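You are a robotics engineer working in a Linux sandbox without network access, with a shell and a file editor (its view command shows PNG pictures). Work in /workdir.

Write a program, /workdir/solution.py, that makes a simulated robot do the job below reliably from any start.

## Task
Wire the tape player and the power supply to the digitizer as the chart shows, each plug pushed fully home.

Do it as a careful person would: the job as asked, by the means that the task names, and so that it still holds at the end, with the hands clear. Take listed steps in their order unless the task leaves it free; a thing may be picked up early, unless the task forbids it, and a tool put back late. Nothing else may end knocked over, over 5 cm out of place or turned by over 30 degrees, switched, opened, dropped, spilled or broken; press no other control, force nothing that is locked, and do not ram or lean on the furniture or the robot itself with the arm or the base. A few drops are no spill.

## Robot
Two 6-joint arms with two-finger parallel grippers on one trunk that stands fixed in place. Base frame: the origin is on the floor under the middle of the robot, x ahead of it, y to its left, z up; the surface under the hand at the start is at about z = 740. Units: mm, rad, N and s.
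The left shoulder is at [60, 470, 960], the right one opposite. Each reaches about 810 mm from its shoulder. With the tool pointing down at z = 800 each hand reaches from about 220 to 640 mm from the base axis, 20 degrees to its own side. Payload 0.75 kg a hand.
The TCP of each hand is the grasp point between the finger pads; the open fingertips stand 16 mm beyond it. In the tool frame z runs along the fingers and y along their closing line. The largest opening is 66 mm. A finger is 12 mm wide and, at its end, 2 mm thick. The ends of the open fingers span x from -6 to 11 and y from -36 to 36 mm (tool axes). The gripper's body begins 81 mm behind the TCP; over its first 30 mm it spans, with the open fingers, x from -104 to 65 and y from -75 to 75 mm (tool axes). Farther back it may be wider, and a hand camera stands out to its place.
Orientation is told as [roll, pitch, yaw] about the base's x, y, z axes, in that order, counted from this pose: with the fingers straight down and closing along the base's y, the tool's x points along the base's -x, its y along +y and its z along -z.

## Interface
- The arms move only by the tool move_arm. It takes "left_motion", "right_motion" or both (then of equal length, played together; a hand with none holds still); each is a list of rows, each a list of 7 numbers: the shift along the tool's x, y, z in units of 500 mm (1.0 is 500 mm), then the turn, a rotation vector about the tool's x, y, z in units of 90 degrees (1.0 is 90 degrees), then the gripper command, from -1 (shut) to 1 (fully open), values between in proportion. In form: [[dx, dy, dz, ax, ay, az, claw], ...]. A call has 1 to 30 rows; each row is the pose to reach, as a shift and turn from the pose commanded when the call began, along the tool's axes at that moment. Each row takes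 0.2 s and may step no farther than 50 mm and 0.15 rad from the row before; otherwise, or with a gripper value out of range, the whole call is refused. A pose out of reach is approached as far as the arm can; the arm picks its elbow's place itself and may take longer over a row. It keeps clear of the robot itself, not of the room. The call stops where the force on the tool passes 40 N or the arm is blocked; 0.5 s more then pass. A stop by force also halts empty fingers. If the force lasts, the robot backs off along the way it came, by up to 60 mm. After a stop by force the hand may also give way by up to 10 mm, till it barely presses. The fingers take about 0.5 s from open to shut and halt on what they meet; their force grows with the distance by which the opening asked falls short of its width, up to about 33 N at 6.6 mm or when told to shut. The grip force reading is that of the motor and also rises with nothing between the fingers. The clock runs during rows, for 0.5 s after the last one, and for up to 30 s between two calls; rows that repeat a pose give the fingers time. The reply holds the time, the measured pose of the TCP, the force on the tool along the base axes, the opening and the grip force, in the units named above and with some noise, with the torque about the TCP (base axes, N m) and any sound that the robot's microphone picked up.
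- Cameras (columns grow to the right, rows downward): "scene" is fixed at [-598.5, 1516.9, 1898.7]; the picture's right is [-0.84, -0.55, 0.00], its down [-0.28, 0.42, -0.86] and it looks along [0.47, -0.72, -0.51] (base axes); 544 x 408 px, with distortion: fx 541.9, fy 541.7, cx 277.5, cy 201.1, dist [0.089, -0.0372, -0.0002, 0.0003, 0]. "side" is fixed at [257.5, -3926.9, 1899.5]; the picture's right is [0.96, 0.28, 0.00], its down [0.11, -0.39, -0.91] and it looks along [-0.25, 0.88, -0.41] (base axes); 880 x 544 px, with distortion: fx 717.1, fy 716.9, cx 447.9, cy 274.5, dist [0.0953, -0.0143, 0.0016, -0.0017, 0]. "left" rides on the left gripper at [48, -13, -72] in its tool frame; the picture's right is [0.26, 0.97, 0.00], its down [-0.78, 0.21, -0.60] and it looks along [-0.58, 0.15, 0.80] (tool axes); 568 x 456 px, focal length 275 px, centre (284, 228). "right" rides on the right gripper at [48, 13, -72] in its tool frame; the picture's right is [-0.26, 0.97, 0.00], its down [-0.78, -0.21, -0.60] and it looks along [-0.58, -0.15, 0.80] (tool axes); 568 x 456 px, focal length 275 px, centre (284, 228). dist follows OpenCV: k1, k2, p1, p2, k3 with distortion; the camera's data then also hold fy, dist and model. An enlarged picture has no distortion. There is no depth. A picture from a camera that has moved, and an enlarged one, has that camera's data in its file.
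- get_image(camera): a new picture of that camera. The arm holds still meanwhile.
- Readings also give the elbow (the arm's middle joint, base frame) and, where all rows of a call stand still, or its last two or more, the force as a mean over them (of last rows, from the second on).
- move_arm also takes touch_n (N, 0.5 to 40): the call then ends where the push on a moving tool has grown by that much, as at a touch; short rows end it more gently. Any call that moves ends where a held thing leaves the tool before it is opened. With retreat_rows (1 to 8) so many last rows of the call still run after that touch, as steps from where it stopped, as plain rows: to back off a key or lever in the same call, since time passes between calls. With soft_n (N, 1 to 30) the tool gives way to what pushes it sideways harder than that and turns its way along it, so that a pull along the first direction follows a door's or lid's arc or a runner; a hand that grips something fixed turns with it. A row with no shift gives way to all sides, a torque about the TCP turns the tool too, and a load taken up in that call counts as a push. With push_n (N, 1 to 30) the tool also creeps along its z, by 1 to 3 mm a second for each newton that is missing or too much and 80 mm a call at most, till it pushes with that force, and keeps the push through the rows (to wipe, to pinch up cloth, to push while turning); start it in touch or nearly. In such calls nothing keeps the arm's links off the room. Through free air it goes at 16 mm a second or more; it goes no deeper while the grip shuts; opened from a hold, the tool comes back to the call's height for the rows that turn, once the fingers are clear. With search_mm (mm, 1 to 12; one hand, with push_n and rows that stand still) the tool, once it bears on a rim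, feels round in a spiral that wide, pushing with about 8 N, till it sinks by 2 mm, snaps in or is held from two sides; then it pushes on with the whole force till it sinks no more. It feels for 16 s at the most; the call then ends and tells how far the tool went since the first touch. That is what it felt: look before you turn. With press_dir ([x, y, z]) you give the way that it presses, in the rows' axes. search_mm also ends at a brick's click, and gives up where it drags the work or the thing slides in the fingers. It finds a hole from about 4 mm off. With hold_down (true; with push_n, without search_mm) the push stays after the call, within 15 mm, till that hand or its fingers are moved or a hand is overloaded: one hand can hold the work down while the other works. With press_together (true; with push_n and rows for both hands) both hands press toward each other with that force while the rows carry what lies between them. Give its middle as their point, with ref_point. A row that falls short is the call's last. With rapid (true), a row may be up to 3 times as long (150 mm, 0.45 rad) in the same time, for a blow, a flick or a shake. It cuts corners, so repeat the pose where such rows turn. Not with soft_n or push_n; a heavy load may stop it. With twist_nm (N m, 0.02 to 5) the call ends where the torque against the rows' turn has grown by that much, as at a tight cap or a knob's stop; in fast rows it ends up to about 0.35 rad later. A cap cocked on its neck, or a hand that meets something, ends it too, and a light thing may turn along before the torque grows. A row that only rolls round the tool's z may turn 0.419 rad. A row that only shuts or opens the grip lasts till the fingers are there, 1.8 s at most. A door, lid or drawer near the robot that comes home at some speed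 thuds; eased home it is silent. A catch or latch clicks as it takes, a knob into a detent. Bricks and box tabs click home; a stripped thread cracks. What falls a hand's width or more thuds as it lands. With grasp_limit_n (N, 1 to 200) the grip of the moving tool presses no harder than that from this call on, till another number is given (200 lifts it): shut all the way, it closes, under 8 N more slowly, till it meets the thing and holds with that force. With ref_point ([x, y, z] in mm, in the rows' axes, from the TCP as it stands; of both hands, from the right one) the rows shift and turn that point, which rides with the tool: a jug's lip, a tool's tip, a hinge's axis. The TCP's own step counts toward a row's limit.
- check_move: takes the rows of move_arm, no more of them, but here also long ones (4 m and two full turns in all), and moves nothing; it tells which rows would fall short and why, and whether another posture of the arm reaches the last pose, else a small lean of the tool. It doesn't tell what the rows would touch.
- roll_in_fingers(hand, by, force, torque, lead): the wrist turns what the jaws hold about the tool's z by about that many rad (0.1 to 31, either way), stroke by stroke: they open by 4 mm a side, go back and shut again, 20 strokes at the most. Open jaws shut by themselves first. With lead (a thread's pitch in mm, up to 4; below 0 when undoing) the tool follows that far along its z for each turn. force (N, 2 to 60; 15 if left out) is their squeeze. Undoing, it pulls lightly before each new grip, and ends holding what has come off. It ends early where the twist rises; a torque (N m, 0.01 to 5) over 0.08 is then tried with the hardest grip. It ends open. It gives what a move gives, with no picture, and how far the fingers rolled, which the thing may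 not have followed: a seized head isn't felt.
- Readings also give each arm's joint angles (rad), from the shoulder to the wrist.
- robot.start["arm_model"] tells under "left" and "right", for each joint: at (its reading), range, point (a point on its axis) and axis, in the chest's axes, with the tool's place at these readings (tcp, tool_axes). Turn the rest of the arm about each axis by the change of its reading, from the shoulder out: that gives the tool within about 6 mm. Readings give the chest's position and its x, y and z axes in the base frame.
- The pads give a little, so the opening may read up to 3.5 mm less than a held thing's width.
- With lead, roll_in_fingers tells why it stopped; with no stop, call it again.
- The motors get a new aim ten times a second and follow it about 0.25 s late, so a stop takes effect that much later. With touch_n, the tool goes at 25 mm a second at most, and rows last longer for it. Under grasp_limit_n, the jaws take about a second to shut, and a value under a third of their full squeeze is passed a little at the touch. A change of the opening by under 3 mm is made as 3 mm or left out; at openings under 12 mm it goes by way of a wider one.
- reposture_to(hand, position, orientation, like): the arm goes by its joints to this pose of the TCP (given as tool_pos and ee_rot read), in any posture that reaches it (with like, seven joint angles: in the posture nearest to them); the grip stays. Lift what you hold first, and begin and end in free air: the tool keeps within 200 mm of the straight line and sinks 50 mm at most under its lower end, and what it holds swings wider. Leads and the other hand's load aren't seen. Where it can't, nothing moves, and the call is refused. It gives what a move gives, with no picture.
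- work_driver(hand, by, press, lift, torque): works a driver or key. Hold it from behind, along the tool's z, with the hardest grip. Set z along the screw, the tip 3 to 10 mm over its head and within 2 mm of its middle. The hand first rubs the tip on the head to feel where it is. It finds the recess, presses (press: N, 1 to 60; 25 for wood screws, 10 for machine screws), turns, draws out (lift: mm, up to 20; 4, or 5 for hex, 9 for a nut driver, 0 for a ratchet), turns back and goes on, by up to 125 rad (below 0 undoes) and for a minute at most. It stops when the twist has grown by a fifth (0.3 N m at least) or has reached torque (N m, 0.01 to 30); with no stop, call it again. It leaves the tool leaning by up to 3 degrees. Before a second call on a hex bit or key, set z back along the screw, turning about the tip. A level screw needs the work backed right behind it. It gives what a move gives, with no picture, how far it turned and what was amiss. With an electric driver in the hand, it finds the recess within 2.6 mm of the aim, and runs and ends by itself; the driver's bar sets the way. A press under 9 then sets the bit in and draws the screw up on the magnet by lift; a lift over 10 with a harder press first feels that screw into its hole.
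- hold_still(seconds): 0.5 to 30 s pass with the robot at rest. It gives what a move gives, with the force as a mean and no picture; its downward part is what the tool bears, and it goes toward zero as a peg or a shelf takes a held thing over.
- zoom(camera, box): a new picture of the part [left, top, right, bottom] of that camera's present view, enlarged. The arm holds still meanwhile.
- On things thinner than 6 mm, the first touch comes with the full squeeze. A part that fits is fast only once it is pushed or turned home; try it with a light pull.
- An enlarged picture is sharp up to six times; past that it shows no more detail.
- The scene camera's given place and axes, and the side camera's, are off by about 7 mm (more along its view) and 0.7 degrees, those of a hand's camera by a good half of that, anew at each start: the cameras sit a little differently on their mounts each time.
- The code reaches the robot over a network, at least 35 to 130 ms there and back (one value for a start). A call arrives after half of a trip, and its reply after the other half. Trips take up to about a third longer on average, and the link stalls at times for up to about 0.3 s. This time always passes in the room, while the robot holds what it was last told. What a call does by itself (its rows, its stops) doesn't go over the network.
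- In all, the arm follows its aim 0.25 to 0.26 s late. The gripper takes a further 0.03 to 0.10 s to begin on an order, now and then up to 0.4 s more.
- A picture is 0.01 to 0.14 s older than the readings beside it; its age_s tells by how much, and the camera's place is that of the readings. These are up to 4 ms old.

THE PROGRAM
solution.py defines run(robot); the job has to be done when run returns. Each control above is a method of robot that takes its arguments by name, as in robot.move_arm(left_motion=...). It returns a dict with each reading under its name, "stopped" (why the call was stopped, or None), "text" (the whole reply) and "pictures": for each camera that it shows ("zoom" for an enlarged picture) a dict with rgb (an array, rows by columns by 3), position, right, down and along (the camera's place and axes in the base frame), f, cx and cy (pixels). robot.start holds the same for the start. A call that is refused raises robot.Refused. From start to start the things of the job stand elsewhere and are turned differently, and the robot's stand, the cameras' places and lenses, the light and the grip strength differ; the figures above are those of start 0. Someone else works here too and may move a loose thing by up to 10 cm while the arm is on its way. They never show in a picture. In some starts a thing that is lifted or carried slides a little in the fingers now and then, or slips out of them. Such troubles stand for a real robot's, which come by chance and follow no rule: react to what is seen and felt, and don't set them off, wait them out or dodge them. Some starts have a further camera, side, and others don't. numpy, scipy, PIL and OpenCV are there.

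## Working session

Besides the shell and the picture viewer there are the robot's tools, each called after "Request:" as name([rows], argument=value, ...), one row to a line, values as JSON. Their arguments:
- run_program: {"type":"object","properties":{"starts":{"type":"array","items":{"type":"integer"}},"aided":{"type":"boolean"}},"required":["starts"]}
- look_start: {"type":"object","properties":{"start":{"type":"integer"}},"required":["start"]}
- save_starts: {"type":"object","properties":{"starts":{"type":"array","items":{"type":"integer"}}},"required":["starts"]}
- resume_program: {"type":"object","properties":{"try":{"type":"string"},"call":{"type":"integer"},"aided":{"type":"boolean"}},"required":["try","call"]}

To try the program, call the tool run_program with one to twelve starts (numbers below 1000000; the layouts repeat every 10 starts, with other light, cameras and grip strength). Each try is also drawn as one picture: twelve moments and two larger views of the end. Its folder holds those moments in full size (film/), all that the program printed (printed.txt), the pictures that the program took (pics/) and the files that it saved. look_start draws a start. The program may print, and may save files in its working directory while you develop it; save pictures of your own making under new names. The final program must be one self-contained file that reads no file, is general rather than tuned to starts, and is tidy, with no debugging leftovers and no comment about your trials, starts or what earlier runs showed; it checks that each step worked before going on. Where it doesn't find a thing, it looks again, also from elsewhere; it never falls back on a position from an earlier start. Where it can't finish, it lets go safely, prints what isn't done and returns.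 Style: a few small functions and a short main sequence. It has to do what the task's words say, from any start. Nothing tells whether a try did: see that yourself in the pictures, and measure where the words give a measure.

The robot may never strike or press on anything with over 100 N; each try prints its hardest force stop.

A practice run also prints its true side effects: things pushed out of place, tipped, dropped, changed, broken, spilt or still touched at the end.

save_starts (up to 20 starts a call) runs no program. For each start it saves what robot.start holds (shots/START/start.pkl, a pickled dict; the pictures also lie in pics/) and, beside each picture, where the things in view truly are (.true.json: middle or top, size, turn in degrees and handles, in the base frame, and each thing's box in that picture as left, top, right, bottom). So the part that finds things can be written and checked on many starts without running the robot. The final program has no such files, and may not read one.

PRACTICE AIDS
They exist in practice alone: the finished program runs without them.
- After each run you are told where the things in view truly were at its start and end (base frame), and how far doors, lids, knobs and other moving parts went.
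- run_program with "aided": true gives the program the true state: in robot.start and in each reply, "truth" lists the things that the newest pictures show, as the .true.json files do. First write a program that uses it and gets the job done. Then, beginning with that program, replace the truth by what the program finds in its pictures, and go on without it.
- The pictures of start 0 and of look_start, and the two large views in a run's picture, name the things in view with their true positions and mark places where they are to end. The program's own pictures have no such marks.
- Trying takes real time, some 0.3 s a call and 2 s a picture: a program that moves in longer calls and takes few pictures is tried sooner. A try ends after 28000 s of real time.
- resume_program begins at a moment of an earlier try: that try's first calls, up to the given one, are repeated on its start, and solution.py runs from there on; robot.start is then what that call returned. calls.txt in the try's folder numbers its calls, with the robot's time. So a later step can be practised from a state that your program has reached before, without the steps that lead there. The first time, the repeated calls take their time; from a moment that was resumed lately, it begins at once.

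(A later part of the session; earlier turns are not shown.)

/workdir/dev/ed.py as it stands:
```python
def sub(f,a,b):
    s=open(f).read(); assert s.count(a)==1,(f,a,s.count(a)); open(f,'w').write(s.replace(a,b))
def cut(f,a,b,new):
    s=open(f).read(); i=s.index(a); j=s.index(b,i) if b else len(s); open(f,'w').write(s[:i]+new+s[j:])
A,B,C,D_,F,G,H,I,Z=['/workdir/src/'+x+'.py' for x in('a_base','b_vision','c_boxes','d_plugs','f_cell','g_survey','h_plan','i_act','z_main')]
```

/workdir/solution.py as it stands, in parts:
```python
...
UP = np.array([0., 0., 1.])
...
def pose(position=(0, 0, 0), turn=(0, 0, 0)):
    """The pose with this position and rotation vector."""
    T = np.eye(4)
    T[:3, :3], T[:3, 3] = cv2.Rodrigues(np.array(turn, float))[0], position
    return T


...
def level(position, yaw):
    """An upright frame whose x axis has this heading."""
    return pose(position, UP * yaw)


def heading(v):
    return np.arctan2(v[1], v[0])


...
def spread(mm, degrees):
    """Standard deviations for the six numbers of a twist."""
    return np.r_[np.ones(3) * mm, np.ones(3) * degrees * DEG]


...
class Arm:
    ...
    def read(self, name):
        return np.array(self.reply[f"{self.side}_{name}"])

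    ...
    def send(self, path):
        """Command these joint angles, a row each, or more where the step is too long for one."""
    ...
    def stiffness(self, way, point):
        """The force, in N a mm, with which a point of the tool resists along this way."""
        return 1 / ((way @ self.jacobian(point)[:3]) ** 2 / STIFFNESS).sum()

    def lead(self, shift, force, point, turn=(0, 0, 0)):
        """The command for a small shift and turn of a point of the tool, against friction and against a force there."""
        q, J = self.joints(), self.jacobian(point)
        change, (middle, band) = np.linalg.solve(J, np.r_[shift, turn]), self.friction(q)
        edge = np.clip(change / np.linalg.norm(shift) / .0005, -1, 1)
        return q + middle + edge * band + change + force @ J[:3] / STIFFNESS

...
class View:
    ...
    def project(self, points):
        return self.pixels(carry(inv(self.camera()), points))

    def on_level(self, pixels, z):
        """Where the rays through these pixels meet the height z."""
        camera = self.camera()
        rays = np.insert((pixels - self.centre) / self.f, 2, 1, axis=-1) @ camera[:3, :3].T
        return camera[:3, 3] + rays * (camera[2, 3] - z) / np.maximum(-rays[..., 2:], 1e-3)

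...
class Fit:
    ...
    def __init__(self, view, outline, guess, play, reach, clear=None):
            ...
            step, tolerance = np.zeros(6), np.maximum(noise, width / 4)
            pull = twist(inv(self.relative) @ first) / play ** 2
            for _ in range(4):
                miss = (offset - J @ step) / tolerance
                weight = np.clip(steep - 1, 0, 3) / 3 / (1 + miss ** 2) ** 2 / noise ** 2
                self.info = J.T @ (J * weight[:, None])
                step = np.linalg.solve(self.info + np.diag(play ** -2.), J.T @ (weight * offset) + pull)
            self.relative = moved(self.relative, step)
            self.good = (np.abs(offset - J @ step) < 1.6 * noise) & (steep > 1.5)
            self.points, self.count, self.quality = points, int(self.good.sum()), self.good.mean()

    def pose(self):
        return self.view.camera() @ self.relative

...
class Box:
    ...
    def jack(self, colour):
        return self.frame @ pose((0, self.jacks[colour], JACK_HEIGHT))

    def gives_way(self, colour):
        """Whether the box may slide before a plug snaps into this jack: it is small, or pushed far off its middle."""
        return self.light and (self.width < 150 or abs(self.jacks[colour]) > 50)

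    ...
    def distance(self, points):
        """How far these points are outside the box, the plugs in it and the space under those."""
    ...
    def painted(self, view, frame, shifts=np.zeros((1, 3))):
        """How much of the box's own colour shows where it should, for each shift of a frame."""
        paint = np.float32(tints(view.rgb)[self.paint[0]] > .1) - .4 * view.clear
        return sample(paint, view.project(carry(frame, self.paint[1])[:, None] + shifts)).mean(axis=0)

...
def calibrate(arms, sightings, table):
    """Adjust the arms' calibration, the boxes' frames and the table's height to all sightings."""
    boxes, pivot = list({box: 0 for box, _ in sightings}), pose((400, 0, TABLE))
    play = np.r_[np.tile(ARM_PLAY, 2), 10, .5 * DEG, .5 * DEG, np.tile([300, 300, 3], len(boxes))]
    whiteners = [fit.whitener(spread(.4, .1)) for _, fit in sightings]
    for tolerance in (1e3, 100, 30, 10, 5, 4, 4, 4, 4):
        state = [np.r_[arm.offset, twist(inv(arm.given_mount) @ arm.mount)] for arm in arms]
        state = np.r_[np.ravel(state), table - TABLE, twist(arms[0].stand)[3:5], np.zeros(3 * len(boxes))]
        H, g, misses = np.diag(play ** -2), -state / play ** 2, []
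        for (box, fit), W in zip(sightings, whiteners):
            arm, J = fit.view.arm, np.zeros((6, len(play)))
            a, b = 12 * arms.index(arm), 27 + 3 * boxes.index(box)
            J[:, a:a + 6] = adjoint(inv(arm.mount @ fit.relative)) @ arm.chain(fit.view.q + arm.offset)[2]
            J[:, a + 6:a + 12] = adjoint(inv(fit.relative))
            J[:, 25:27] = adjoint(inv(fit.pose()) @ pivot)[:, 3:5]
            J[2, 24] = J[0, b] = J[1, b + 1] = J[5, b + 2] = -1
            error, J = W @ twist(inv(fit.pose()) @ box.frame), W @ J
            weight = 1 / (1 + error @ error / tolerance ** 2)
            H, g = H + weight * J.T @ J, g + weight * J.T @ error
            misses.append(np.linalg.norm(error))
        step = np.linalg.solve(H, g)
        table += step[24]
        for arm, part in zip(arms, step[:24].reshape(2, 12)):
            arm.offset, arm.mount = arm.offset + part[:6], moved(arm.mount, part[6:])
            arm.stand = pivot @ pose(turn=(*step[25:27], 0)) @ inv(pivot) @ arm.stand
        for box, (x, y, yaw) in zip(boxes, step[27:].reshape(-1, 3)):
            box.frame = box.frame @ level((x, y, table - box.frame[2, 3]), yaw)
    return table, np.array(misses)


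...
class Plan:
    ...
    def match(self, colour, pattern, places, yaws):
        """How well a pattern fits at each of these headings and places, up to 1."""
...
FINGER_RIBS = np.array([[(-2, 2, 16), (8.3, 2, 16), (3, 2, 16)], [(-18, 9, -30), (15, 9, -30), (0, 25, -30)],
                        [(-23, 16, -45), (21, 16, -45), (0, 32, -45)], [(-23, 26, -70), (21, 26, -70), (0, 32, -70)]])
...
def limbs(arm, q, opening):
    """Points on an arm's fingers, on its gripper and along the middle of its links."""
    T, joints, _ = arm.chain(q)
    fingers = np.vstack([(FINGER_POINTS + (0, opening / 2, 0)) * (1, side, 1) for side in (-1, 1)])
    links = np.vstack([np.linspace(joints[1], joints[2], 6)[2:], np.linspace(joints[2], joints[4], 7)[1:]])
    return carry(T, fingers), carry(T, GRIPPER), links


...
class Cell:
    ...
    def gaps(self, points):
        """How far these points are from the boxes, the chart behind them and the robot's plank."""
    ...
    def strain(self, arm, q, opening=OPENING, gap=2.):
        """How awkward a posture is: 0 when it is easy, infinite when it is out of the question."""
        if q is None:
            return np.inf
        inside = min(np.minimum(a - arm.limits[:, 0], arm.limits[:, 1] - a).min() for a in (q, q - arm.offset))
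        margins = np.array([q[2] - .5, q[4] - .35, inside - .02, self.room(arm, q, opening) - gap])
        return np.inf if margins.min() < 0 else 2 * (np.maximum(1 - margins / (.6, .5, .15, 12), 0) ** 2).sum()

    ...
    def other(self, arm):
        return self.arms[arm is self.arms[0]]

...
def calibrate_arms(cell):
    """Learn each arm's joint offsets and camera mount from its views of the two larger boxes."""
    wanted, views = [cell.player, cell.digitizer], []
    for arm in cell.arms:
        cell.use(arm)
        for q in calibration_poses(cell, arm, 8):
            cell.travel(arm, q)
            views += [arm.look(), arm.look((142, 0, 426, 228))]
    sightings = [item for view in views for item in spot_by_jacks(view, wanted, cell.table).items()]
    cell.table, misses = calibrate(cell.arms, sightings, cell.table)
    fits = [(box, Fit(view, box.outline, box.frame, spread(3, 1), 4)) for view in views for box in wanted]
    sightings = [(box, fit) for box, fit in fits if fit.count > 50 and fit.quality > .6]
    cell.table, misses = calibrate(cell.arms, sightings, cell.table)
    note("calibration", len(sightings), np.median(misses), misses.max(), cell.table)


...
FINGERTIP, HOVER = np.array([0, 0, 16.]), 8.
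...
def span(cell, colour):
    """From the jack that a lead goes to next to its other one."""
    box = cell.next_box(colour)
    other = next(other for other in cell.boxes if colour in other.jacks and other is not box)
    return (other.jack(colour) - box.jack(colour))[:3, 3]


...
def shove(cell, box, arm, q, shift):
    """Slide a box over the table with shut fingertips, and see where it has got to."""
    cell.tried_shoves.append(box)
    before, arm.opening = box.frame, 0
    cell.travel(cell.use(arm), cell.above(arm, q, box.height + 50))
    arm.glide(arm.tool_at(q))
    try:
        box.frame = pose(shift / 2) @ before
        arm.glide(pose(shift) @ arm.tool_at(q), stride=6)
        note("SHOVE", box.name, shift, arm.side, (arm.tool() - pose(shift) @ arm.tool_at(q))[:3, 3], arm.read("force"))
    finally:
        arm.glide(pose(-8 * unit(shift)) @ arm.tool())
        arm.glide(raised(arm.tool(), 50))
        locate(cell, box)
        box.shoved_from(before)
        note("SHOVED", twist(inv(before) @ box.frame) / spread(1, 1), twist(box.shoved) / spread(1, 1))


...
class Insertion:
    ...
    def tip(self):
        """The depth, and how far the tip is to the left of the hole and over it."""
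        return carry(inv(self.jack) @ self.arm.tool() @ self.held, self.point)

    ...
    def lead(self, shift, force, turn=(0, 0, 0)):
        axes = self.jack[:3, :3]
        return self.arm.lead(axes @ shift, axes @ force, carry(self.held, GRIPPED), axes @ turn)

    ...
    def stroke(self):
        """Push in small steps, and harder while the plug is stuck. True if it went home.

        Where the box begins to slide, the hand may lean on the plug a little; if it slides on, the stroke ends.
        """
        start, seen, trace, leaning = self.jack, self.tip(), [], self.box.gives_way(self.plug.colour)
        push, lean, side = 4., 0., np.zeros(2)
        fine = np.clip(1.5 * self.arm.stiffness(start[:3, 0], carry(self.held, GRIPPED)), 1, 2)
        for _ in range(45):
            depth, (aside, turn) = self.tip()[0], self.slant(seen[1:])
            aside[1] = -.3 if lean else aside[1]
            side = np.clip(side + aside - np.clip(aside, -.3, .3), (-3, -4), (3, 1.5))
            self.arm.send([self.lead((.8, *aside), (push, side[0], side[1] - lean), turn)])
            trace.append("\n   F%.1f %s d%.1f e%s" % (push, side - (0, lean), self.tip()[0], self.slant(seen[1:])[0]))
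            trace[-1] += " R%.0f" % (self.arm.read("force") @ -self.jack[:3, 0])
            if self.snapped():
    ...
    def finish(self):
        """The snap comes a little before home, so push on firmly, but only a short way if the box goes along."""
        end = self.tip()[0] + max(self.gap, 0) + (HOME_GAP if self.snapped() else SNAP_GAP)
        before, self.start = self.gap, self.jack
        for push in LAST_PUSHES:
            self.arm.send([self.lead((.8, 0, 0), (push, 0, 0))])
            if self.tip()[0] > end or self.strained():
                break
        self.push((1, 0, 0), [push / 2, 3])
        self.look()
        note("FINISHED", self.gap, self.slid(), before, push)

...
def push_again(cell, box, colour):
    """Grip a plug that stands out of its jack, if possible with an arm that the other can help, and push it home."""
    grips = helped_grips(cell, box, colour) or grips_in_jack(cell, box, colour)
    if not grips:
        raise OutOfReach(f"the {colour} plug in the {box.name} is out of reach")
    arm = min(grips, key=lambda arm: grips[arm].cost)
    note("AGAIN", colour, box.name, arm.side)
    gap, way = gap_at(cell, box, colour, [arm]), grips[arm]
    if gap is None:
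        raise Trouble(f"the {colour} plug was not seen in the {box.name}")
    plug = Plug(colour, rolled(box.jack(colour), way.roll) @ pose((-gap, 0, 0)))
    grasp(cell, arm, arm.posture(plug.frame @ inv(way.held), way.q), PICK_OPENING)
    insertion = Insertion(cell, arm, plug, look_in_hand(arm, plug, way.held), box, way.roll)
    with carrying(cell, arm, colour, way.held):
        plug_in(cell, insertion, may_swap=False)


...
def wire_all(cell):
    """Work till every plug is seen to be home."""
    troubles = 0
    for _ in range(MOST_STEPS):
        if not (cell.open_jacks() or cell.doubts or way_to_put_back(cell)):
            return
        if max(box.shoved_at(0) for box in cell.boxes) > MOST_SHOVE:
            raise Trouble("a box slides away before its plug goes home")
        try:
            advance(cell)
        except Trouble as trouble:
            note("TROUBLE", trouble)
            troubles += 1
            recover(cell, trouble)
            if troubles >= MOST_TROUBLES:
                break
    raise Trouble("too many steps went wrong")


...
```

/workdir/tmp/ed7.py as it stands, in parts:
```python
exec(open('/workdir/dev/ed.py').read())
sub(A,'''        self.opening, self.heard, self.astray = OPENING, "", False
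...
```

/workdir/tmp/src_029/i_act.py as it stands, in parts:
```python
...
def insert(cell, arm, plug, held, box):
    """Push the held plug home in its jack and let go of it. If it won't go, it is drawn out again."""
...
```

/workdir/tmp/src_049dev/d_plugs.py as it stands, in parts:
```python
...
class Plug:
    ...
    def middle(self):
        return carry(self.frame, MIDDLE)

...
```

```bash
cd /workdir; cat > tmp/ed8.py <<'E'
exec(open('/workdir/dev/ed.py').read())
import re
for f in (A,B,C,D_,F,G,H,I,Z):
    L=open(f).read().split('\n')
    L=[l for l in L if not re.match(r'\s*(if found: )?note\(|\s*trace(\.append|\[-1\])|\s*misses\.append',l)]
    open(f,'w').write('\n'.join(L))
sub(B,'''            self.good = (np.abs(offset - J @ step) < 1.6 * noise) & (steep > 1.5)
            self.points, self.count, self.quality = points, int(self.good.sum()), self.good.mean()
''','''            good = (np.abs(offset - J @ step) < 1.6 * noise) & (steep > 1.5)
            self.count, self.quality = int(good.sum()), good.mean()
''')
sub(C,"H, g, misses = np.diag(play ** -2), -state / play ** 2, []","H, g = np.diag(play ** -2), -state / play ** 2")
sub(C,"return table, np.array(misses)","return table")
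sub(C,"the boxes' frames and the table's height to all sightings.","the boxes' frames and the table's height, which it gives, to all sightings.")
s=open(F).read().replace("cell.table, misses = calibrate","cell.table = calibrate"); open(F,'w').write(s)
sub(I,"start, seen, trace, leaning = self.jack, self.tip(), [], self.box.gives_way(self.plug.colour)","seen, leaning = self.tip(), self.box.gives_way(self.plug.colour)")
sub(I,"self.arm.stiffness(start[:3, 0],","self.arm.stiffness(self.jack[:3, 0],")
sub(I,"        before, self.start = self.gap, self.jack\n","")
sub(I,"    cell.tried_shoves.append(box)\n","    print(f\"Sliding the {box.name} by {np.linalg.norm(shift):.0f} mm.\")\n    cell.tried_shoves.append(box)\n")
sub(I,'''    if gap is None:
        box.filled.remove(colour)
''','''    print(f"The {colour} plug in the {box.name}: " + ("not there." if gap is None else f"{gap:.1f} mm from home."))
    if gap is None:
        box.filled.remove(colour)
''')
sub(Z,"            troubles += 1\n","            print(f\"Trying again: {trouble}.\")\n            troubles += 1\n")
E
python3 tmp/ed8.py; cat src/*.py > solution.py; python3 -m py_compile solution.py; python3 -m pyflakes solution.py 2>&1 | head; python3 - <<'E'
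import ast,builtins,re,collections
src=open('/workdir/solution.py').read(); t=ast.parse(src)
stores=set(); loads=collections.Counter()
for n in ast.walk(t):
    if isinstance(n,ast.Name): (stores.add(n.id) if isinstance(n.ctx,ast.Store) else loads.update([n.id]))
    elif isinstance(n,(ast.FunctionDef,ast.ClassDef)): stores.add(n.name)
    elif isinstance(n,ast.arg): stores.add(n.arg)
    elif isinstance(n,ast.alias): stores.add(n.asname or n.name)
    elif isinstance(n,ast.ExceptHandler) and n.name: stores.add(n.name)
    elif isinstance(n,ast.Attribute) and isinstance(n.ctx,ast.Load): loads.update([n.attr])
print('undefined',[n for n in {x.id for x in ast.walk(t) if isinstance(x,ast.Name)} if n not in stores and not hasattr(builtins,n)])
print('unused',[n for n in stores if not loads[n]])
print('unused attrs',{n.attr for n in ast.walk(t) if isinstance(n,ast.Attribute) and isinstance(n.ctx,ast.Store) and not loads[n.attr]})
for f in ast.walk(t):
    if isinstance(f,ast.FunctionDef):
        st={n.id for n in ast.walk(f) if isinstance(n,ast.Name) and isinstance(n.ctx,ast.Store)}|{a.arg for a in f.args.args}; ld={n.id for n in ast.walk(f) if isinstance(n,ast.Name) and isinstance(n.ctx,ast.Load)}
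        top={n.id for x in t.body if isinstance(x,ast.Assign) for n in ast.walk(x) if isinstance(n,ast.Name) and isinstance(n.ctx,ast.Store)}|{x.name for x in t.body if hasattr(x,'name')}|{'np','cv2','cdist','Rotation','itertools','contextlib','collections'}
        inner={a.arg for g in ast.walk(f) if isinstance(g,(ast.Lambda,ast.FunctionDef)) for a in g.args.args+[x for x in (g.args.vararg,g.args.kwarg) if x]}|{g.name for g in ast.walk(f) if isinstance(g,(ast.FunctionDef,ast.ExceptHandler))}
        if st-ld-{'_','self'}: print(f.name,'unused local',st-ld-{'_','self'})
        u={n for n in ld-st-top-inner if not hasattr(builtins,n)}
        if u: print(f.name,'free',u)
print(len(src.split('\n')),'lines; longest',max(map(len,src.split('\n'))), 'over 120:',sum(len(l)>120 for l in src.split('\n')))
E
sed -n '/^def lay_down/,/^def best_pull/p;/^def drag/,/^def pull_clear/p;/^def shove/,/^# ---/p;/def stroke/,/^def plug_in/p' solution.py
```

```text
python3.13: No module named pyflakes
undefined []
unused ['run', '_']
unused attrs set()
next_step unused local {'cost'}
rooms free {'ways', 'cell'}
hinders free {'rooms'}
miss free {'self', 'target', 'tolerance', 'points'}
outline free {'self', 'origin'}
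2018 lines; longest 138 over 120: 14
def lay_down(cell, arm, colour, held):
    """Lay the held plug down, if possible where an arm can take it straight to its jack."""
    place, q = way_to_lay(cell, arm, colour, held)
    wonder_about(cell, place, 90)
    cell.travel(arm, cell.above(arm, q, 50))
    arm.glide(arm.tool_at(q))
    let_go(arm)


def best_pull(cell, end, frames):
def drag(arm, shift):
    """Draw what is held over the table, but no farther than it comes along lightly."""
    start = arm.tool()
    for part in np.linspace(0, 1, int(np.linalg.norm(shift) / 15) + 2):
        target = pose(15 * UP + part * shift) @ start
        arm.glide(target)
        if np.linalg.norm((arm.tool() - target)[:3, 3]) > 7:
            break
    arm.glide(raised(arm.tool(), start[2, 3] + 5 - arm.tool()[2, 3]))


def pull_clear(cell, end):
def shove(cell, box, arm, q, shift):
    """Slide a box over the table with shut fingertips, and see where it has got to."""
    print(f"Sliding the {box.name} by {np.linalg.norm(shift):.0f} mm.")
    cell.tried_shoves.append(box)
    before, end, arm.opening = box.frame, pose(shift) @ arm.tool_at(q), 0
    cell.travel(cell.use(arm), cell.above(arm, q, box.height + 50))
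    arm.glide(arm.tool_at(q))
    try:
        box.frame = pose(shift / 2) @ before
        arm.glide(end, stride=6)
        arm.glide(pose(np.clip((end - arm.tool())[:3, 3], -25, 25) * (1, 1, 0)) @ end, stride=6)
    finally:
        arm.glide(pose(-8 * unit(shift)) @ arm.tool())
        arm.glide(raised(arm.tool(), 50))
        locate(cell, box)
        box.shoved_from(before)


# ---------------------------------------------------------------- plugging in
    def stroke(self):
        """Push in small steps, and harder while the plug is stuck. True if it went home.

        Where the box begins to slide, the hand may lean on the plug a little; if it slides on, the stroke ends.
        """
        seen, leaning = self.tip(), self.box.gives_way(self.plug.colour)
        push, lean, side = 4., 0., np.zeros(2)
        fine = np.clip(1.5 * self.arm.stiffness(self.jack[:3, 0], carry(self.held, GRIPPED)), 1, 2)
        for _ in range(45):
            depth, (aside, turn) = self.tip()[0], self.slant(seen[1:])
            aside[1] = -.3 if lean else aside[1]
            side = np.clip(side + aside - np.clip(aside, -.3, .3), (-3, -4), (3, 1.5))
            self.arm.send([self.lead((.8, *aside), (push, side[0], side[1] - lean), turn)])
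            if self.snapped():
                break
            if abs(self.tip()[0] - seen[0]) > .7:
                if not self.look() or not self.inside:
                    break
                seen, slid = self.tip(), self.slid()
                if self.gap < TIGHT_GAP or slid > (LEANING_SLIDE if leaning else MOST_SLIDE):
                    break
                if leaning and slid > 1.3 + lean / 2 and seen[0] > self.plug.pin - DETENT:
                    push, lean = push - 1, min(lean + 2.5, MOST_LEAN)
            elif self.tip()[0] < depth + .4:
                push += (2 if push < 8 else fine) / (1 if np.linalg.norm(aside) < .6 else 3)
            if push > MOST_PUSH or self.strained():
                break
        self.push((1, 0, 0), [push / 2, 3])
        return self.is_home()

    def jab(self, push):
        """A short, firm push, for where the joints' friction takes up most of a steady one. True if it went home."""
        aside, turn = self.slant(self.tip()[1:])
        self.push((2, *aside), [2, 4, 7, 4 + push / 2, push, push, 6, 4, 4], turn)
        return self.is_home()

    def finish(self):
        """The snap comes a little before home, so push on firmly, but only a short way if the box goes along."""
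        end = self.tip()[0] + max(self.gap, 0) + (HOME_GAP if self.snapped() else SNAP_GAP)
        for push in LAST_PUSHES:
            self.arm.send([self.lead((.8, 0, 0), (push, 0, 0))])
            if self.tip()[0] > end or self.strained():
                break
        self.push((1, 0, 0), [push / 2, 3])
        self.look()

    def go_home(self, tries):
        """Push till the plug is heard to snap or seen to be home. If the box slid away, the plug is set in anew."""
        self.start = self.jack
        if self.stroke() or any(self.seen and self.inside and self.slid() < 4 and self.jab(push) for push in JABS):
            if self.gap > TIGHT_GAP or not self.snapped():
                self.finish()
        elif tries > 1 and self.seen and self.slid() > 4 and self.draw_out() and self.enter():
            self.go_home(tries - 1)


@contextlib.contextmanager
def steadied(helper, over, down):
    """Press a box onto the table with a hand's shut fingertips."""
    try:
        helper.opening = 0
        helper.follow([over])
        helper.glide(helper.tool_at(down))
        for shift, force in ((HOVER + 2, 2), (1, HOLDING_FORCE)):
            helper.send([helper.lead(-shift * UP * part, -force * UP * part, FINGERTIP) for part in (.01, .4, .8, 1, 1)])
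        yield
    finally:
        helper.glide(helper.tool_at(over))
        helper.follow([rest_posture(helper)])
        helper.opening = OPENING


def push_home(cell, insertion, may_swap):
    """Push a plug home whose pin is in the jack, with the other hand holding a light box if it can get there.

    If the box could be held after a new grip, one stroke is all that is tried without help.
    """
    arm, box, colour = insertion.arm, insertion.box, insertion.plug.colour
    steady = box.light and way_to_steady(cell, arm, arm.joints(), box, colour)
    tries = 1 if may_swap and not steady and draw_for_help(cell, box, colour) is not None else 3
    with steadied(arm.other, *steady) if steady else contextlib.nullcontext():
        insertion.go_home(tries)


def plug_in(cell, insertion, may_swap):
```

```bash
cd /workdir && wc -l solution.py && grep -n "cost" solution.py | head -20 && awk 'length>120{print FILENAME": "FNR": "length}' src/*.py && cat dev/ed.py
```

```text
2017 solution.py
997:            cost = self.strain(arm, q, gap=15) + abs(turn) / 30 + lean / 15
998:            if cost < np.inf:
999:                options.append((cost + np.linalg.norm(arm.tool()[:3, 3] - point) / 600, arm, q))
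1185:Way = collections.namedtuple("Way", "cost q opening held roll")
1205:    """The cost of the hand's turn about the vertical between two postures; a long turn would loop a lead."""
1211:    """The best of these options, each a cost of its own, the plug's frame, its roll, its hold and the opening."""
1213:    for cost, frame, roll, held, opening in options:
1214:        if all(way.cost > cost for way in ways):
1216:            ways.append(Way(cost + cell.strain(arm, q, opening, gap) + swing(arm, q, goal), q, opening, held, roll))
1253:    for cost, down in sorted(options, key=lambda option: option[0]):
1254:        if cost > 9:
1268:    ways = sorted(ways_to_insert(cell, box, colour).items(), key=lambda item: -item[1].cost - item[0][1])
1353:    """Each way to grip a plug: cost, arm, pitch, and the posture at the jack if it can go there by one of these ways."""
1356:        options += [(way.cost - cheapest(ways.values()).cost, way.q)] if way else []
1357:        for cost, goal in options:
1361:            yield cost + .6 * pick.cost + 3 * abs(pitch - PITCHES[0]) + 2 * plug.crowded, arm, pitch, goal
1365:    """What it would cost to take a plug that lay like this to its jack."""
1367:    return min((cost for cost, *_ in jobs(cell, plug, ways, [0])), default=np.inf)
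1397:    costs = awkwardness(cell, colour, points) + np.linalg.norm(points - now[:3, 3], axis=1) / 400
1398:    costs += 8 * ramp(reaches, 580, 740)
src/c_boxes.py: 132: 138
src/d_plugs.py: 48: 121
src/d_plugs.py: 159: 123
src/d_plugs.py: 178: 125
src/f_cell.py: 10: 125
src/g_survey.py: 90: 132
src/h_plan.py: 83: 129
src/h_plan.py: 134: 124
src/h_plan.py: 157: 121
src/h_plan.py: 184: 121
src/h_plan.py: 220: 124
src/i_act.py: 184: 122
src/i_act.py: 329: 121
src/z_main.py: 38: 126
def sub(f,a,b):
    s=open(f).read(); assert s.count(a)==1,(f,a,s.count(a)); open(f,'w').write(s.replace(a,b))
def cut(f,a,b,new):
    s=open(f).read(); i=s.index(a); j=s.index(b,i) if b else len(s); open(f,'w').write(s[:i]+new+s[j:])
A,B,C,D_,F,G,H,I,Z=['/workdir/src/'+x+'.py' for x in('a_base','b_vision','c_boxes','d_plugs','f_cell','g_survey','h_plan','i_act','z_main')]
```

```bash
cd /workdir && awk 'length>120{print FILENAME":"FNR":"$0}' src/*.py; grep -n "def next_step" -A25 src/h_plan.py
```

```text
src/c_boxes.py:132:        if fit.count < (30 if stayed else 45 if self.width < 150 else 70) or fit.quality < .6 or self.painted(view, fit.pose())[0] < -.15:
src/d_plugs.py:48:        steps = [(pose((x, y, 0) * play[:3]), 1) for x, y in ((0, 0), (-1, 0), (1, 0), (0, -1), (0, 1), (-2, 0), (2, 0))]
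src/d_plugs.py:159:        """A fitted frame made level if it nearly is, and set on the table along the line of sight if it nearly touches."""
src/d_plugs.py:178:                around = level(self.view.on_level(self.view.project(plug.middle()), self.height), heading(plug.frame[:3, 0]))
src/f_cell.py:10:FINGER_POINTS = np.vstack([np.linspace(a, b, n).reshape(-1, 3) for a, b, n in zip(FINGER_RIBS, FINGER_RIBS[1:], (12, 4, 4))])
src/g_survey.py:90:        fits = [Plug(colour, None, pin_shows=False).fit_in(view, guess, spread((2, .4, .4), (1, 2, 2)), clear) for guess in guesses]
src/h_plan.py:83:            options.append((cell.strain(helper, down, 0, 0) + abs(y - box.jacks[colour]) / 40 + abs(turn) + abs(spin) / 2, down))
src/h_plan.py:134:        if q is not None and end is not None and all(other.distance(limbs(arm, q, 0)[0]).min() > 6 for other in cell.boxes):
src/h_plan.py:157:        return np.array([max(cell.room(arm, way.q, way.opening) for (arm, _), way in other.items()) for other in others])
src/h_plan.py:184:    """Each way to grip a plug: cost, arm, pitch, and the posture at the jack if it can go there by one of these ways."""
src/h_plan.py:220:    return points[(cell.gaps(points + 40 * UP) > 50) & (np.min([box.distance(points) for box in cell.boxes], axis=0) < 230)]
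src/i_act.py:184:        pushed = [level(carry(view.tool() @ held, np.array([gap, 0, 0])), heading(self.jack[:3, 0])) for gap in (8, 4, 0)]
src/i_act.py:329:            helper.send([helper.lead(-shift * UP * part, -force * UP * part, FINGERTIP) for part in (.01, .4, .8, 1, 1)])
src/z_main.py:38:    delay, haste = np.linalg.norm(span(cell, colour)) / 35 + buried * (2 if first else 12), 16 * (first and colour == "black")
```

```bash
cd /workdir && grep -n "def next_step" -B3 -A25 src/z_main.py; sed -n 128,136p src/c_boxes.py; sed -n 46,50p src/d_plugs.py; sed -n 157,181p src/d_plugs.py; sed -n 7,12p src/f_cell.py; sed -n 87,92p src/g_survey.py; sed -n 80,85p src/h_plan.py; sed -n 132,136p src/h_plan.py; sed -n 154,158p src/h_plan.py; sed -n 216,221p src/h_plan.py; sed -n 182,186p src/i_act.py; sed -n 326,331p src/i_act.py
```

```text
46-        yield delay - haste + 22 + 6 * cell.sought.count(colour), seek_end, (colour,)
47-
48-
49:def next_step(cell):
50-    """Do the easiest thing that gets a loose plug nearer to home."""
51-    survey(cell)
52-    cost, step, arguments = cheapest(step for due in colours_due(cell).items() for step in steps_for(cell, *due))
53-    step(cell, *arguments)
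54-
55-
56-def recover(cell, trouble):
57-    """Open the hands, and find a box that has gone astray."""
58-    for arm in cell.arms:
59-        if arm.opening < OPENING:
60-            with contextlib.suppress(Trouble):
61-                let_go(arm)
62-    if isinstance(trouble, Lost):
63-        with contextlib.suppress(Trouble):
64-            locate(cell, trouble.box)
65-
66-
67-def advance(cell):
68-    """Take the next step. After the last one, and after a plug was heard to pop out, all seats are in doubt."""
69-    gap = cell.doubts and gap_to_close(cell, *cell.doubts[0])
70-    if cell.doubts and not gap:
71-        del cell.doubts[0]
72-        return
73-    try:
74-        if gap:
        fits = [Fit(view, self.outline, frame, spread((6, 6, 1), (.3, .3, 3)), view.f / 40)
                for frame in [self.frame] + self.likely_frames(view)]
        fit = max(fits, key=lambda fit: fit.count * fit.quality ** 2)
        stayed = np.linalg.norm((fit.pose() - self.frame)[:3, 3]) < 4
        if fit.count < (30 if stayed else 45 if self.width < 150 else 70) or fit.quality < .6 or self.painted(view, fit.pose())[0] < -.15:
            return False
        self.frame = upright(fit.pose(), self.frame[2, 3])
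        return True

        """The best fit from near a guess. If that is poor, the plug is also tried shifted, and pivoted in a grip."""
        reach, best = 2 * view.f / np.linalg.norm(guess[:3, 3] - view.camera()[:3, 3]), None
        steps = [(pose((x, y, 0) * play[:3]), 1) for x, y in ((0, 0), (-1, 0), (1, 0), (0, -1), (0, 1), (-2, 0), (2, 0))]
        steps += [(pose(GRIPPED, (0, pivot * DEG, 0)) @ pose(-GRIPPED), 1.12) for pivot in pivots]
        for step, gain in steps:

    def resting(self, plug, frame):
        """A fitted frame made level if it nearly is, and set on the table along the line of sight if it nearly touches."""
        tilt = -np.arcsin(frame[2, 0])
        turn = level((0, 0, 0), heading(frame[:3, 0])) @ pose(turn=(0, tilt * (abs(tilt) > 8 * DEG), 0))
        lowest = self.height - PLUG_RADIUS - carry(turn, plug.hull()[:-12] - MIDDLE)[:, 2].min()
        middle = carry(frame, MIDDLE)
        if middle[2] < lowest + 8:
            middle = self.view.on_level(self.view.project(middle), lowest)
        return pose(middle) @ turn @ pose(-MIDDLE)

    def plugs(self, colour, known=()):
        """The plugs of this colour that lie in view; the known ones are also sought by their edges alone."""
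        found = []
        for frame, score in [*self.guesses(colour), *((plug.frame, .6) for plug in known)]:
            plug = Plug(colour, frame)
            if any(np.linalg.norm(plug.middle() - other.middle()) < 14 for other in found):
                continue
            fit = self.fit_lying(plug)
            if fit.count > 35 and fit.quality > max(.55, 1.35 - score):
                plug.frame = self.resting(plug, fit.pose())
                around = level(self.view.on_level(self.view.project(plug.middle()), self.height), heading(plug.frame[:3, 0]))
                plug.crowded = self.at(self.clutter > .7, carry(around, BESIDE_PLUG))[0] > .04
                plug.covered = plug.crowded and self.at(self.colours[colour] < .4, carry(around, ON_PLUG))[0] > .08
                found.append(plug)
                     block((38, 65), (-26, 26), (-90, -66), 20), block((-33, 33), (-33, 33), (-200, -93), 40)])
FINGER_RIBS = np.array([[(-2, 2, 16), (8.3, 2, 16), (3, 2, 16)], [(-18, 9, -30), (15, 9, -30), (0, 25, -30)],
                        [(-23, 16, -45), (21, 16, -45), (0, 32, -45)], [(-23, 26, -70), (21, 26, -70), (0, 32, -70)]])
FINGER_POINTS = np.vstack([np.linspace(a, b, n).reshape(-1, 3) for a, b, n in zip(FINGER_RIBS, FINGER_RIBS[1:], (12, 4, 4))])
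LOWER_VIEW = unit(np.array([0., -.4, 1.]))
LOWER_HALVES = [(0, 0, 310, 248), (258, 0, 568, 248)]
            continue
        box.place_by_jack(colour, jack.pose())
        guesses = [jack.pose(), jack.pose() @ pose((-5, 0, 0), (0, -4 * DEG, 0))]
        fits = [Plug(colour, None, pin_shows=False).fit_in(view, guess, spread((2, .4, .4), (1, 2, 2)), clear) for guess in guesses]
        fit = max(fits, key=lambda fit: fit.quality)
        if fit.quality > .5:
        spot = carry(box.frame, np.array([x, y, box.height + HOVER]))
        for turn, pitch, spin in np.array(list(itertools.product((0, -30, 30), (20, 35, 50, 65), (0, -60, 60)))) * DEG:
            down = helper.solve(hand(spot, heading(spot - helper.shoulder) + turn, pitch) @ pose(-FINGERTIP, UP * spin))
            options.append((cell.strain(helper, down, 0, 0) + abs(y - box.jacks[colour]) / 40 + abs(turn) + abs(spin) / 2, down))
    for cost, down in sorted(options, key=lambda option: option[0]):
        if cost > 9:
        start = hand(spot, heading(box.frame[:3, 0]), pitch) @ pose(-FINGERTIP)
        q, end = arm.solve(start), arm.solve(pose(shift) @ start)
        if q is not None and end is not None and all(other.distance(limbs(arm, q, 0)[0]).min() > 6 for other in cell.boxes):
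            options.append((cell.strain(arm, q, 0, -15 if distance < 0 else 6) + clear / 10, box, arm, q, shift))
    return cheapest(options) and cheapest(options)[1:]

    def rooms(box, colour):
        others = [ways[other] for other in box.jacks if other != colour and ways.get(other)]
        return np.array([max(cell.room(arm, way.q, way.opening) for (arm, _), way in other.items()) for other in others])



def open_points(cell):
    points = cell.places * (1, 1, 0) + (cell.table + PLUG_RADIUS) * UP
    return points[(cell.gaps(points + 40 * UP) > 50) & (np.min([box.distance(points) for box in cell.boxes], axis=0) < 230)]

            return False
        view.hide([carry(view.tool() @ held, plug.hull())] + self.box.plug_bodies(but=plug.colour))
        pushed = [level(carry(view.tool() @ held, np.array([gap, 0, 0])), heading(self.jack[:3, 0])) for gap in (8, 4, 0)]
        fits = [self.box.fit_jack(view, plug.colour, guess, spread((2, 1.5, .7), (.2, .2, 1.2)))
                for guess in [self.jack] + pushed * self.inside]
        helper.follow([over])
        helper.glide(helper.tool_at(down))
        for shift, force in ((HOVER + 2, 2), (1, HOLDING_FORCE)):
            helper.send([helper.lead(-shift * UP * part, -force * UP * part, FINGERTIP) for part in (.01, .4, .8, 1, 1)])
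        yield
    finally:
```

```bash
cd /workdir && cp -r src tmp/src_050 && python3 - <<'EOF'
import sys; sys.path.insert(0,'dev')
from ed import *
sub(Z,"    cost, step, arguments = cheapest","    _, step, arguments = cheapest")
sub(C,"""        if fit.count < (30 if stayed else 45 if self.width < 150 else 70) or fit.quality < .6 or self.painted(view, fit.pose())[0] < -.15:""",
"""        needed = 30 if stayed else 45 if self.width < 150 else 70
        if fit.count < needed or fit.quality < .6 or self.painted(view, fit.pose())[0] < -.15:""")
sub(D_,"""        steps = [(pose((x, y, 0) * play[:3]), 1) for x, y in ((0, 0), (-1, 0), (1, 0), (0, -1), (0, 1), (-2, 0), (2, 0))]""",
"""        shifts = (0, 0), (-1, 0), (1, 0), (0, -1), (0, 1), (-2, 0), (2, 0)
        steps = [(pose((x, y, 0) * play[:3]), 1) for x, y in shifts]""")
sub(D_,"A fitted frame made level if it nearly is, and set on the table along the line of sight if it nearly touches.","A fitted frame made level if it nearly is, and slid along the line of sight to a table it nearly touches.")
sub(D_,"""                around = level(self.view.on_level(self.view.project(plug.middle()), self.height), heading(plug.frame[:3, 0]))""",
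"""                spot = self.view.on_level(self.view.project(plug.middle()), self.height)
                around = level(spot, heading(plug.frame[:3, 0]))""")
sub(F,"reshape(-1, 3) for a, b, n in zip(FINGER_RIBS","reshape(-1, 3)\n                           for a, b, n in zip(FINGER_RIBS")
sub(G,"spread((2, .4, .4), (1, 2, 2)), clear) for guess in guesses]","spread((2, .4, .4), (1, 2, 2)), clear)\n                for guess in guesses]")
sub(H,"""            options.append((cell.strain(helper, down, 0, 0) + abs(y - box.jacks[colour]) / 40 + abs(turn) + abs(spin) / 2, down))""",
"""            cost = cell.strain(helper, down, 0, 0) + abs(y - box.jacks[colour]) / 40 + abs(turn) + abs(spin) / 2
            options.append((cost, down))""")
sub(H,"""        if q is not None and end is not None and all(other.distance(limbs(arm, q, 0)[0]).min() > 6 for other in cell.boxes):""",
"""        if q is None or end is None:
            continue
        if all(other.distance(limbs(arm, q, 0)[0]).min() > 6 for other in cell.boxes):""")
sub(H,"for (arm, _), way in other.items()) for other in others])","for (arm, _), way in other.items())\n                         for other in others])")
sub(H,"Each way to grip a plug: cost, arm, pitch, and the posture at the jack if it can go there by one of these ways.","Each way to grip a plug: cost, arm, pitch, and the posture at the jack if one of these ways takes it there.")
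sub(H,"""    return points[(cell.gaps(points + 40 * UP) > 50) & (np.min([box.distance(points) for box in cell.boxes], axis=0) < 230)]""",
"""    near = np.min([box.distance(points) for box in cell.boxes], axis=0) < 230
    return points[near & (cell.gaps(points + 40 * UP) > 50)]""")
sub(I,"heading(self.jack[:3, 0])) for gap in (8, 4, 0)]","heading(self.jack[:3, 0]))\n                  for gap in (8, 4, 0)]")
sub(I,"""            helper.send([helper.lead(-shift * UP * part, -force * UP * part, FINGERTIP) for part in (.01, .4, .8, 1, 1)])""",
"""            helper.send([helper.lead(-shift * UP * part, -force * UP * part, FINGERTIP)
                         for part in (.01, .4, .8, 1, 1)])""")
sub(Z,"""    delay, haste = np.linalg.norm(span(cell, colour)) / 35 + buried * (2 if first else 12), 16 * (first and colour == "black")""",
"""    delay = np.linalg.norm(span(cell, colour)) / 35 + buried * (2 if first else 12)
    haste = 16 * (first and colour == "black")""")
EOF
cat src/*.py > solution.py && python3 -m py_compile solution.py && awk 'length>120{print FILENAME":"FNR":"$0}' src/*.py; python3 -m pyflakes solution.py 2>&1 | head; diff <(cat tmp/src_050/*.py) solution.py; grep -n "def plugs" -A18 src/d_plugs.py | grep -n spot
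```

```text
python3.13: No module named pyflakes
594c594,595
<         if fit.count < (30 if stayed else 45 if self.width < 150 else 70) or fit.quality < .6 or self.painted(view, fit.pose())[0] < -.15:
---
>         needed = 30 if stayed else 45 if self.width < 150 else 70
>         if fit.count < needed or fit.quality < .6 or self.painted(view, fit.pose())[0] < -.15:
719c720,721
<         steps = [(pose((x, y, 0) * play[:3]), 1) for x, y in ((0, 0), (-1, 0), (1, 0), (0, -1), (0, 1), (-2, 0), (2, 0))]
---
>         shifts = (0, 0), (-1, 0), (1, 0), (0, -1), (0, 1), (-2, 0), (2, 0)
>         steps = [(pose((x, y, 0) * play[:3]), 1) for x, y in shifts]
830c832
<         """A fitted frame made level if it nearly is, and set on the table along the line of sight if it nearly touches."""
---
>         """A fitted frame made level if it nearly is, and slid along the line of sight to a table it nearly touches."""
849c851,852
<                 around = level(self.view.on_level(self.view.project(plug.middle()), self.height), heading(plug.frame[:3, 0]))
---
>                 spot = self.view.on_level(self.view.project(plug.middle()), self.height)
>                 around = level(spot, heading(plug.frame[:3, 0]))
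880c883,884
< FINGER_POINTS = np.vstack([np.linspace(a, b, n).reshape(-1, 3) for a, b, n in zip(FINGER_RIBS, FINGER_RIBS[1:], (12, 4, 4))])
---
> FINGER_POINTS = np.vstack([np.linspace(a, b, n).reshape(-1, 3)
>                            for a, b, n in zip(FINGER_RIBS, FINGER_RIBS[1:], (12, 4, 4))])
1165c1169,1170
<         fits = [Plug(colour, None, pin_shows=False).fit_in(view, guess, spread((2, .4, .4), (1, 2, 2)), clear) for guess in guesses]
---
>         fits = [Plug(colour, None, pin_shows=False).fit_in(view, guess, spread((2, .4, .4), (1, 2, 2)), clear)
>                 for guess in guesses]
1252c1257,1258
<             options.append((cell.strain(helper, down, 0, 0) + abs(y - box.jacks[colour]) / 40 + abs(turn) + abs(spin) / 2, down))
---
>             cost = cell.strain(helper, down, 0, 0) + abs(y - box.jacks[colour]) / 40 + abs(turn) + abs(spin) / 2
>             options.append((cost, down))
1303c1309,1311
<         if q is not None and end is not None and all(other.distance(limbs(arm, q, 0)[0]).min() > 6 for other in cell.boxes):
---
>         if q is None or end is None:
>             continue
>         if all(other.distance(limbs(arm, q, 0)[0]).min() > 6 for other in cell.boxes):
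1326c1334,1335
<         return np.array([max(cell.room(arm, way.q, way.opening) for (arm, _), way in other.items()) for other in others])
---
>         return np.array([max(cell.room(arm, way.q, way.opening) for (arm, _), way in other.items())
>                          for other in others])
1353c1362
<     """Each way to grip a plug: cost, arm, pitch, and the posture at the jack if it can go there by one of these ways."""
---
>     """Each way to grip a plug: cost, arm, pitch, and the posture at the jack if one of these ways takes it there."""
1389c1398,1399
<     return points[(cell.gaps(points + 40 * UP) > 50) & (np.min([box.distance(points) for box in cell.boxes], axis=0) < 230)]
---
>     near = np.min([box.distance(points) for box in cell.boxes], axis=0) < 230
>     return points[near & (cell.gaps(points + 40 * UP) > 50)]
1630c1640,1641
<         pushed = [level(carry(view.tool() @ held, np.array([gap, 0, 0])), heading(self.jack[:3, 0])) for gap in (8, 4, 0)]
---
>         pushed = [level(carry(view.tool() @ held, np.array([gap, 0, 0])), heading(self.jack[:3, 0]))
>                   for gap in (8, 4, 0)]
1775c1786,1787
<             helper.send([helper.lead(-shift * UP * part, -force * UP * part, FINGERTIP) for part in (.01, .4, .8, 1, 1)])
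---
>             helper.send([helper.lead(-shift * UP * part, -force * UP * part, FINGERTIP)
>                          for part in (.01, .4, .8, 1, 1)])
1932c1944,1945
<     delay, haste = np.linalg.norm(span(cell, colour)) / 35 + buried * (2 if first else 12), 16 * (first and colour == "black")
---
>     delay = np.linalg.norm(span(cell, colour)) / 35 + buried * (2 if first else 12)
>     haste = 16 * (first and colour == "black")
1946c1959
<     cost, step, arguments = cheapest(step for due in colours_due(cell).items() for step in steps_for(cell, *due))
---
>     _, step, arguments = cheapest(step for due in colours_due(cell).items() for step in steps_for(cell, *due))
11:179-                spot = self.view.on_level(self.view.project(plug.middle()), self.height)
12:180-                around = level(spot, heading(plug.frame[:3, 0]))
```

```bash
cd /workdir && grep -nE "^(def|class) (near|spot|needed|shifts)\b" solution.py; grep -n "def open_points" -A5 solution.py; cp solution.py tmp/solution_A.py
```

```text
1396:def open_points(cell):
1397-    points = cell.places * (1, 1, 0) + (cell.table + PLUG_RADIUS) * UP
1398-    near = np.min([box.distance(points) for box in cell.boxes], axis=0) < 230
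1399-    return points[near & (cell.gaps(points + 40 * UP) > 50)]
1400-
1401-
```

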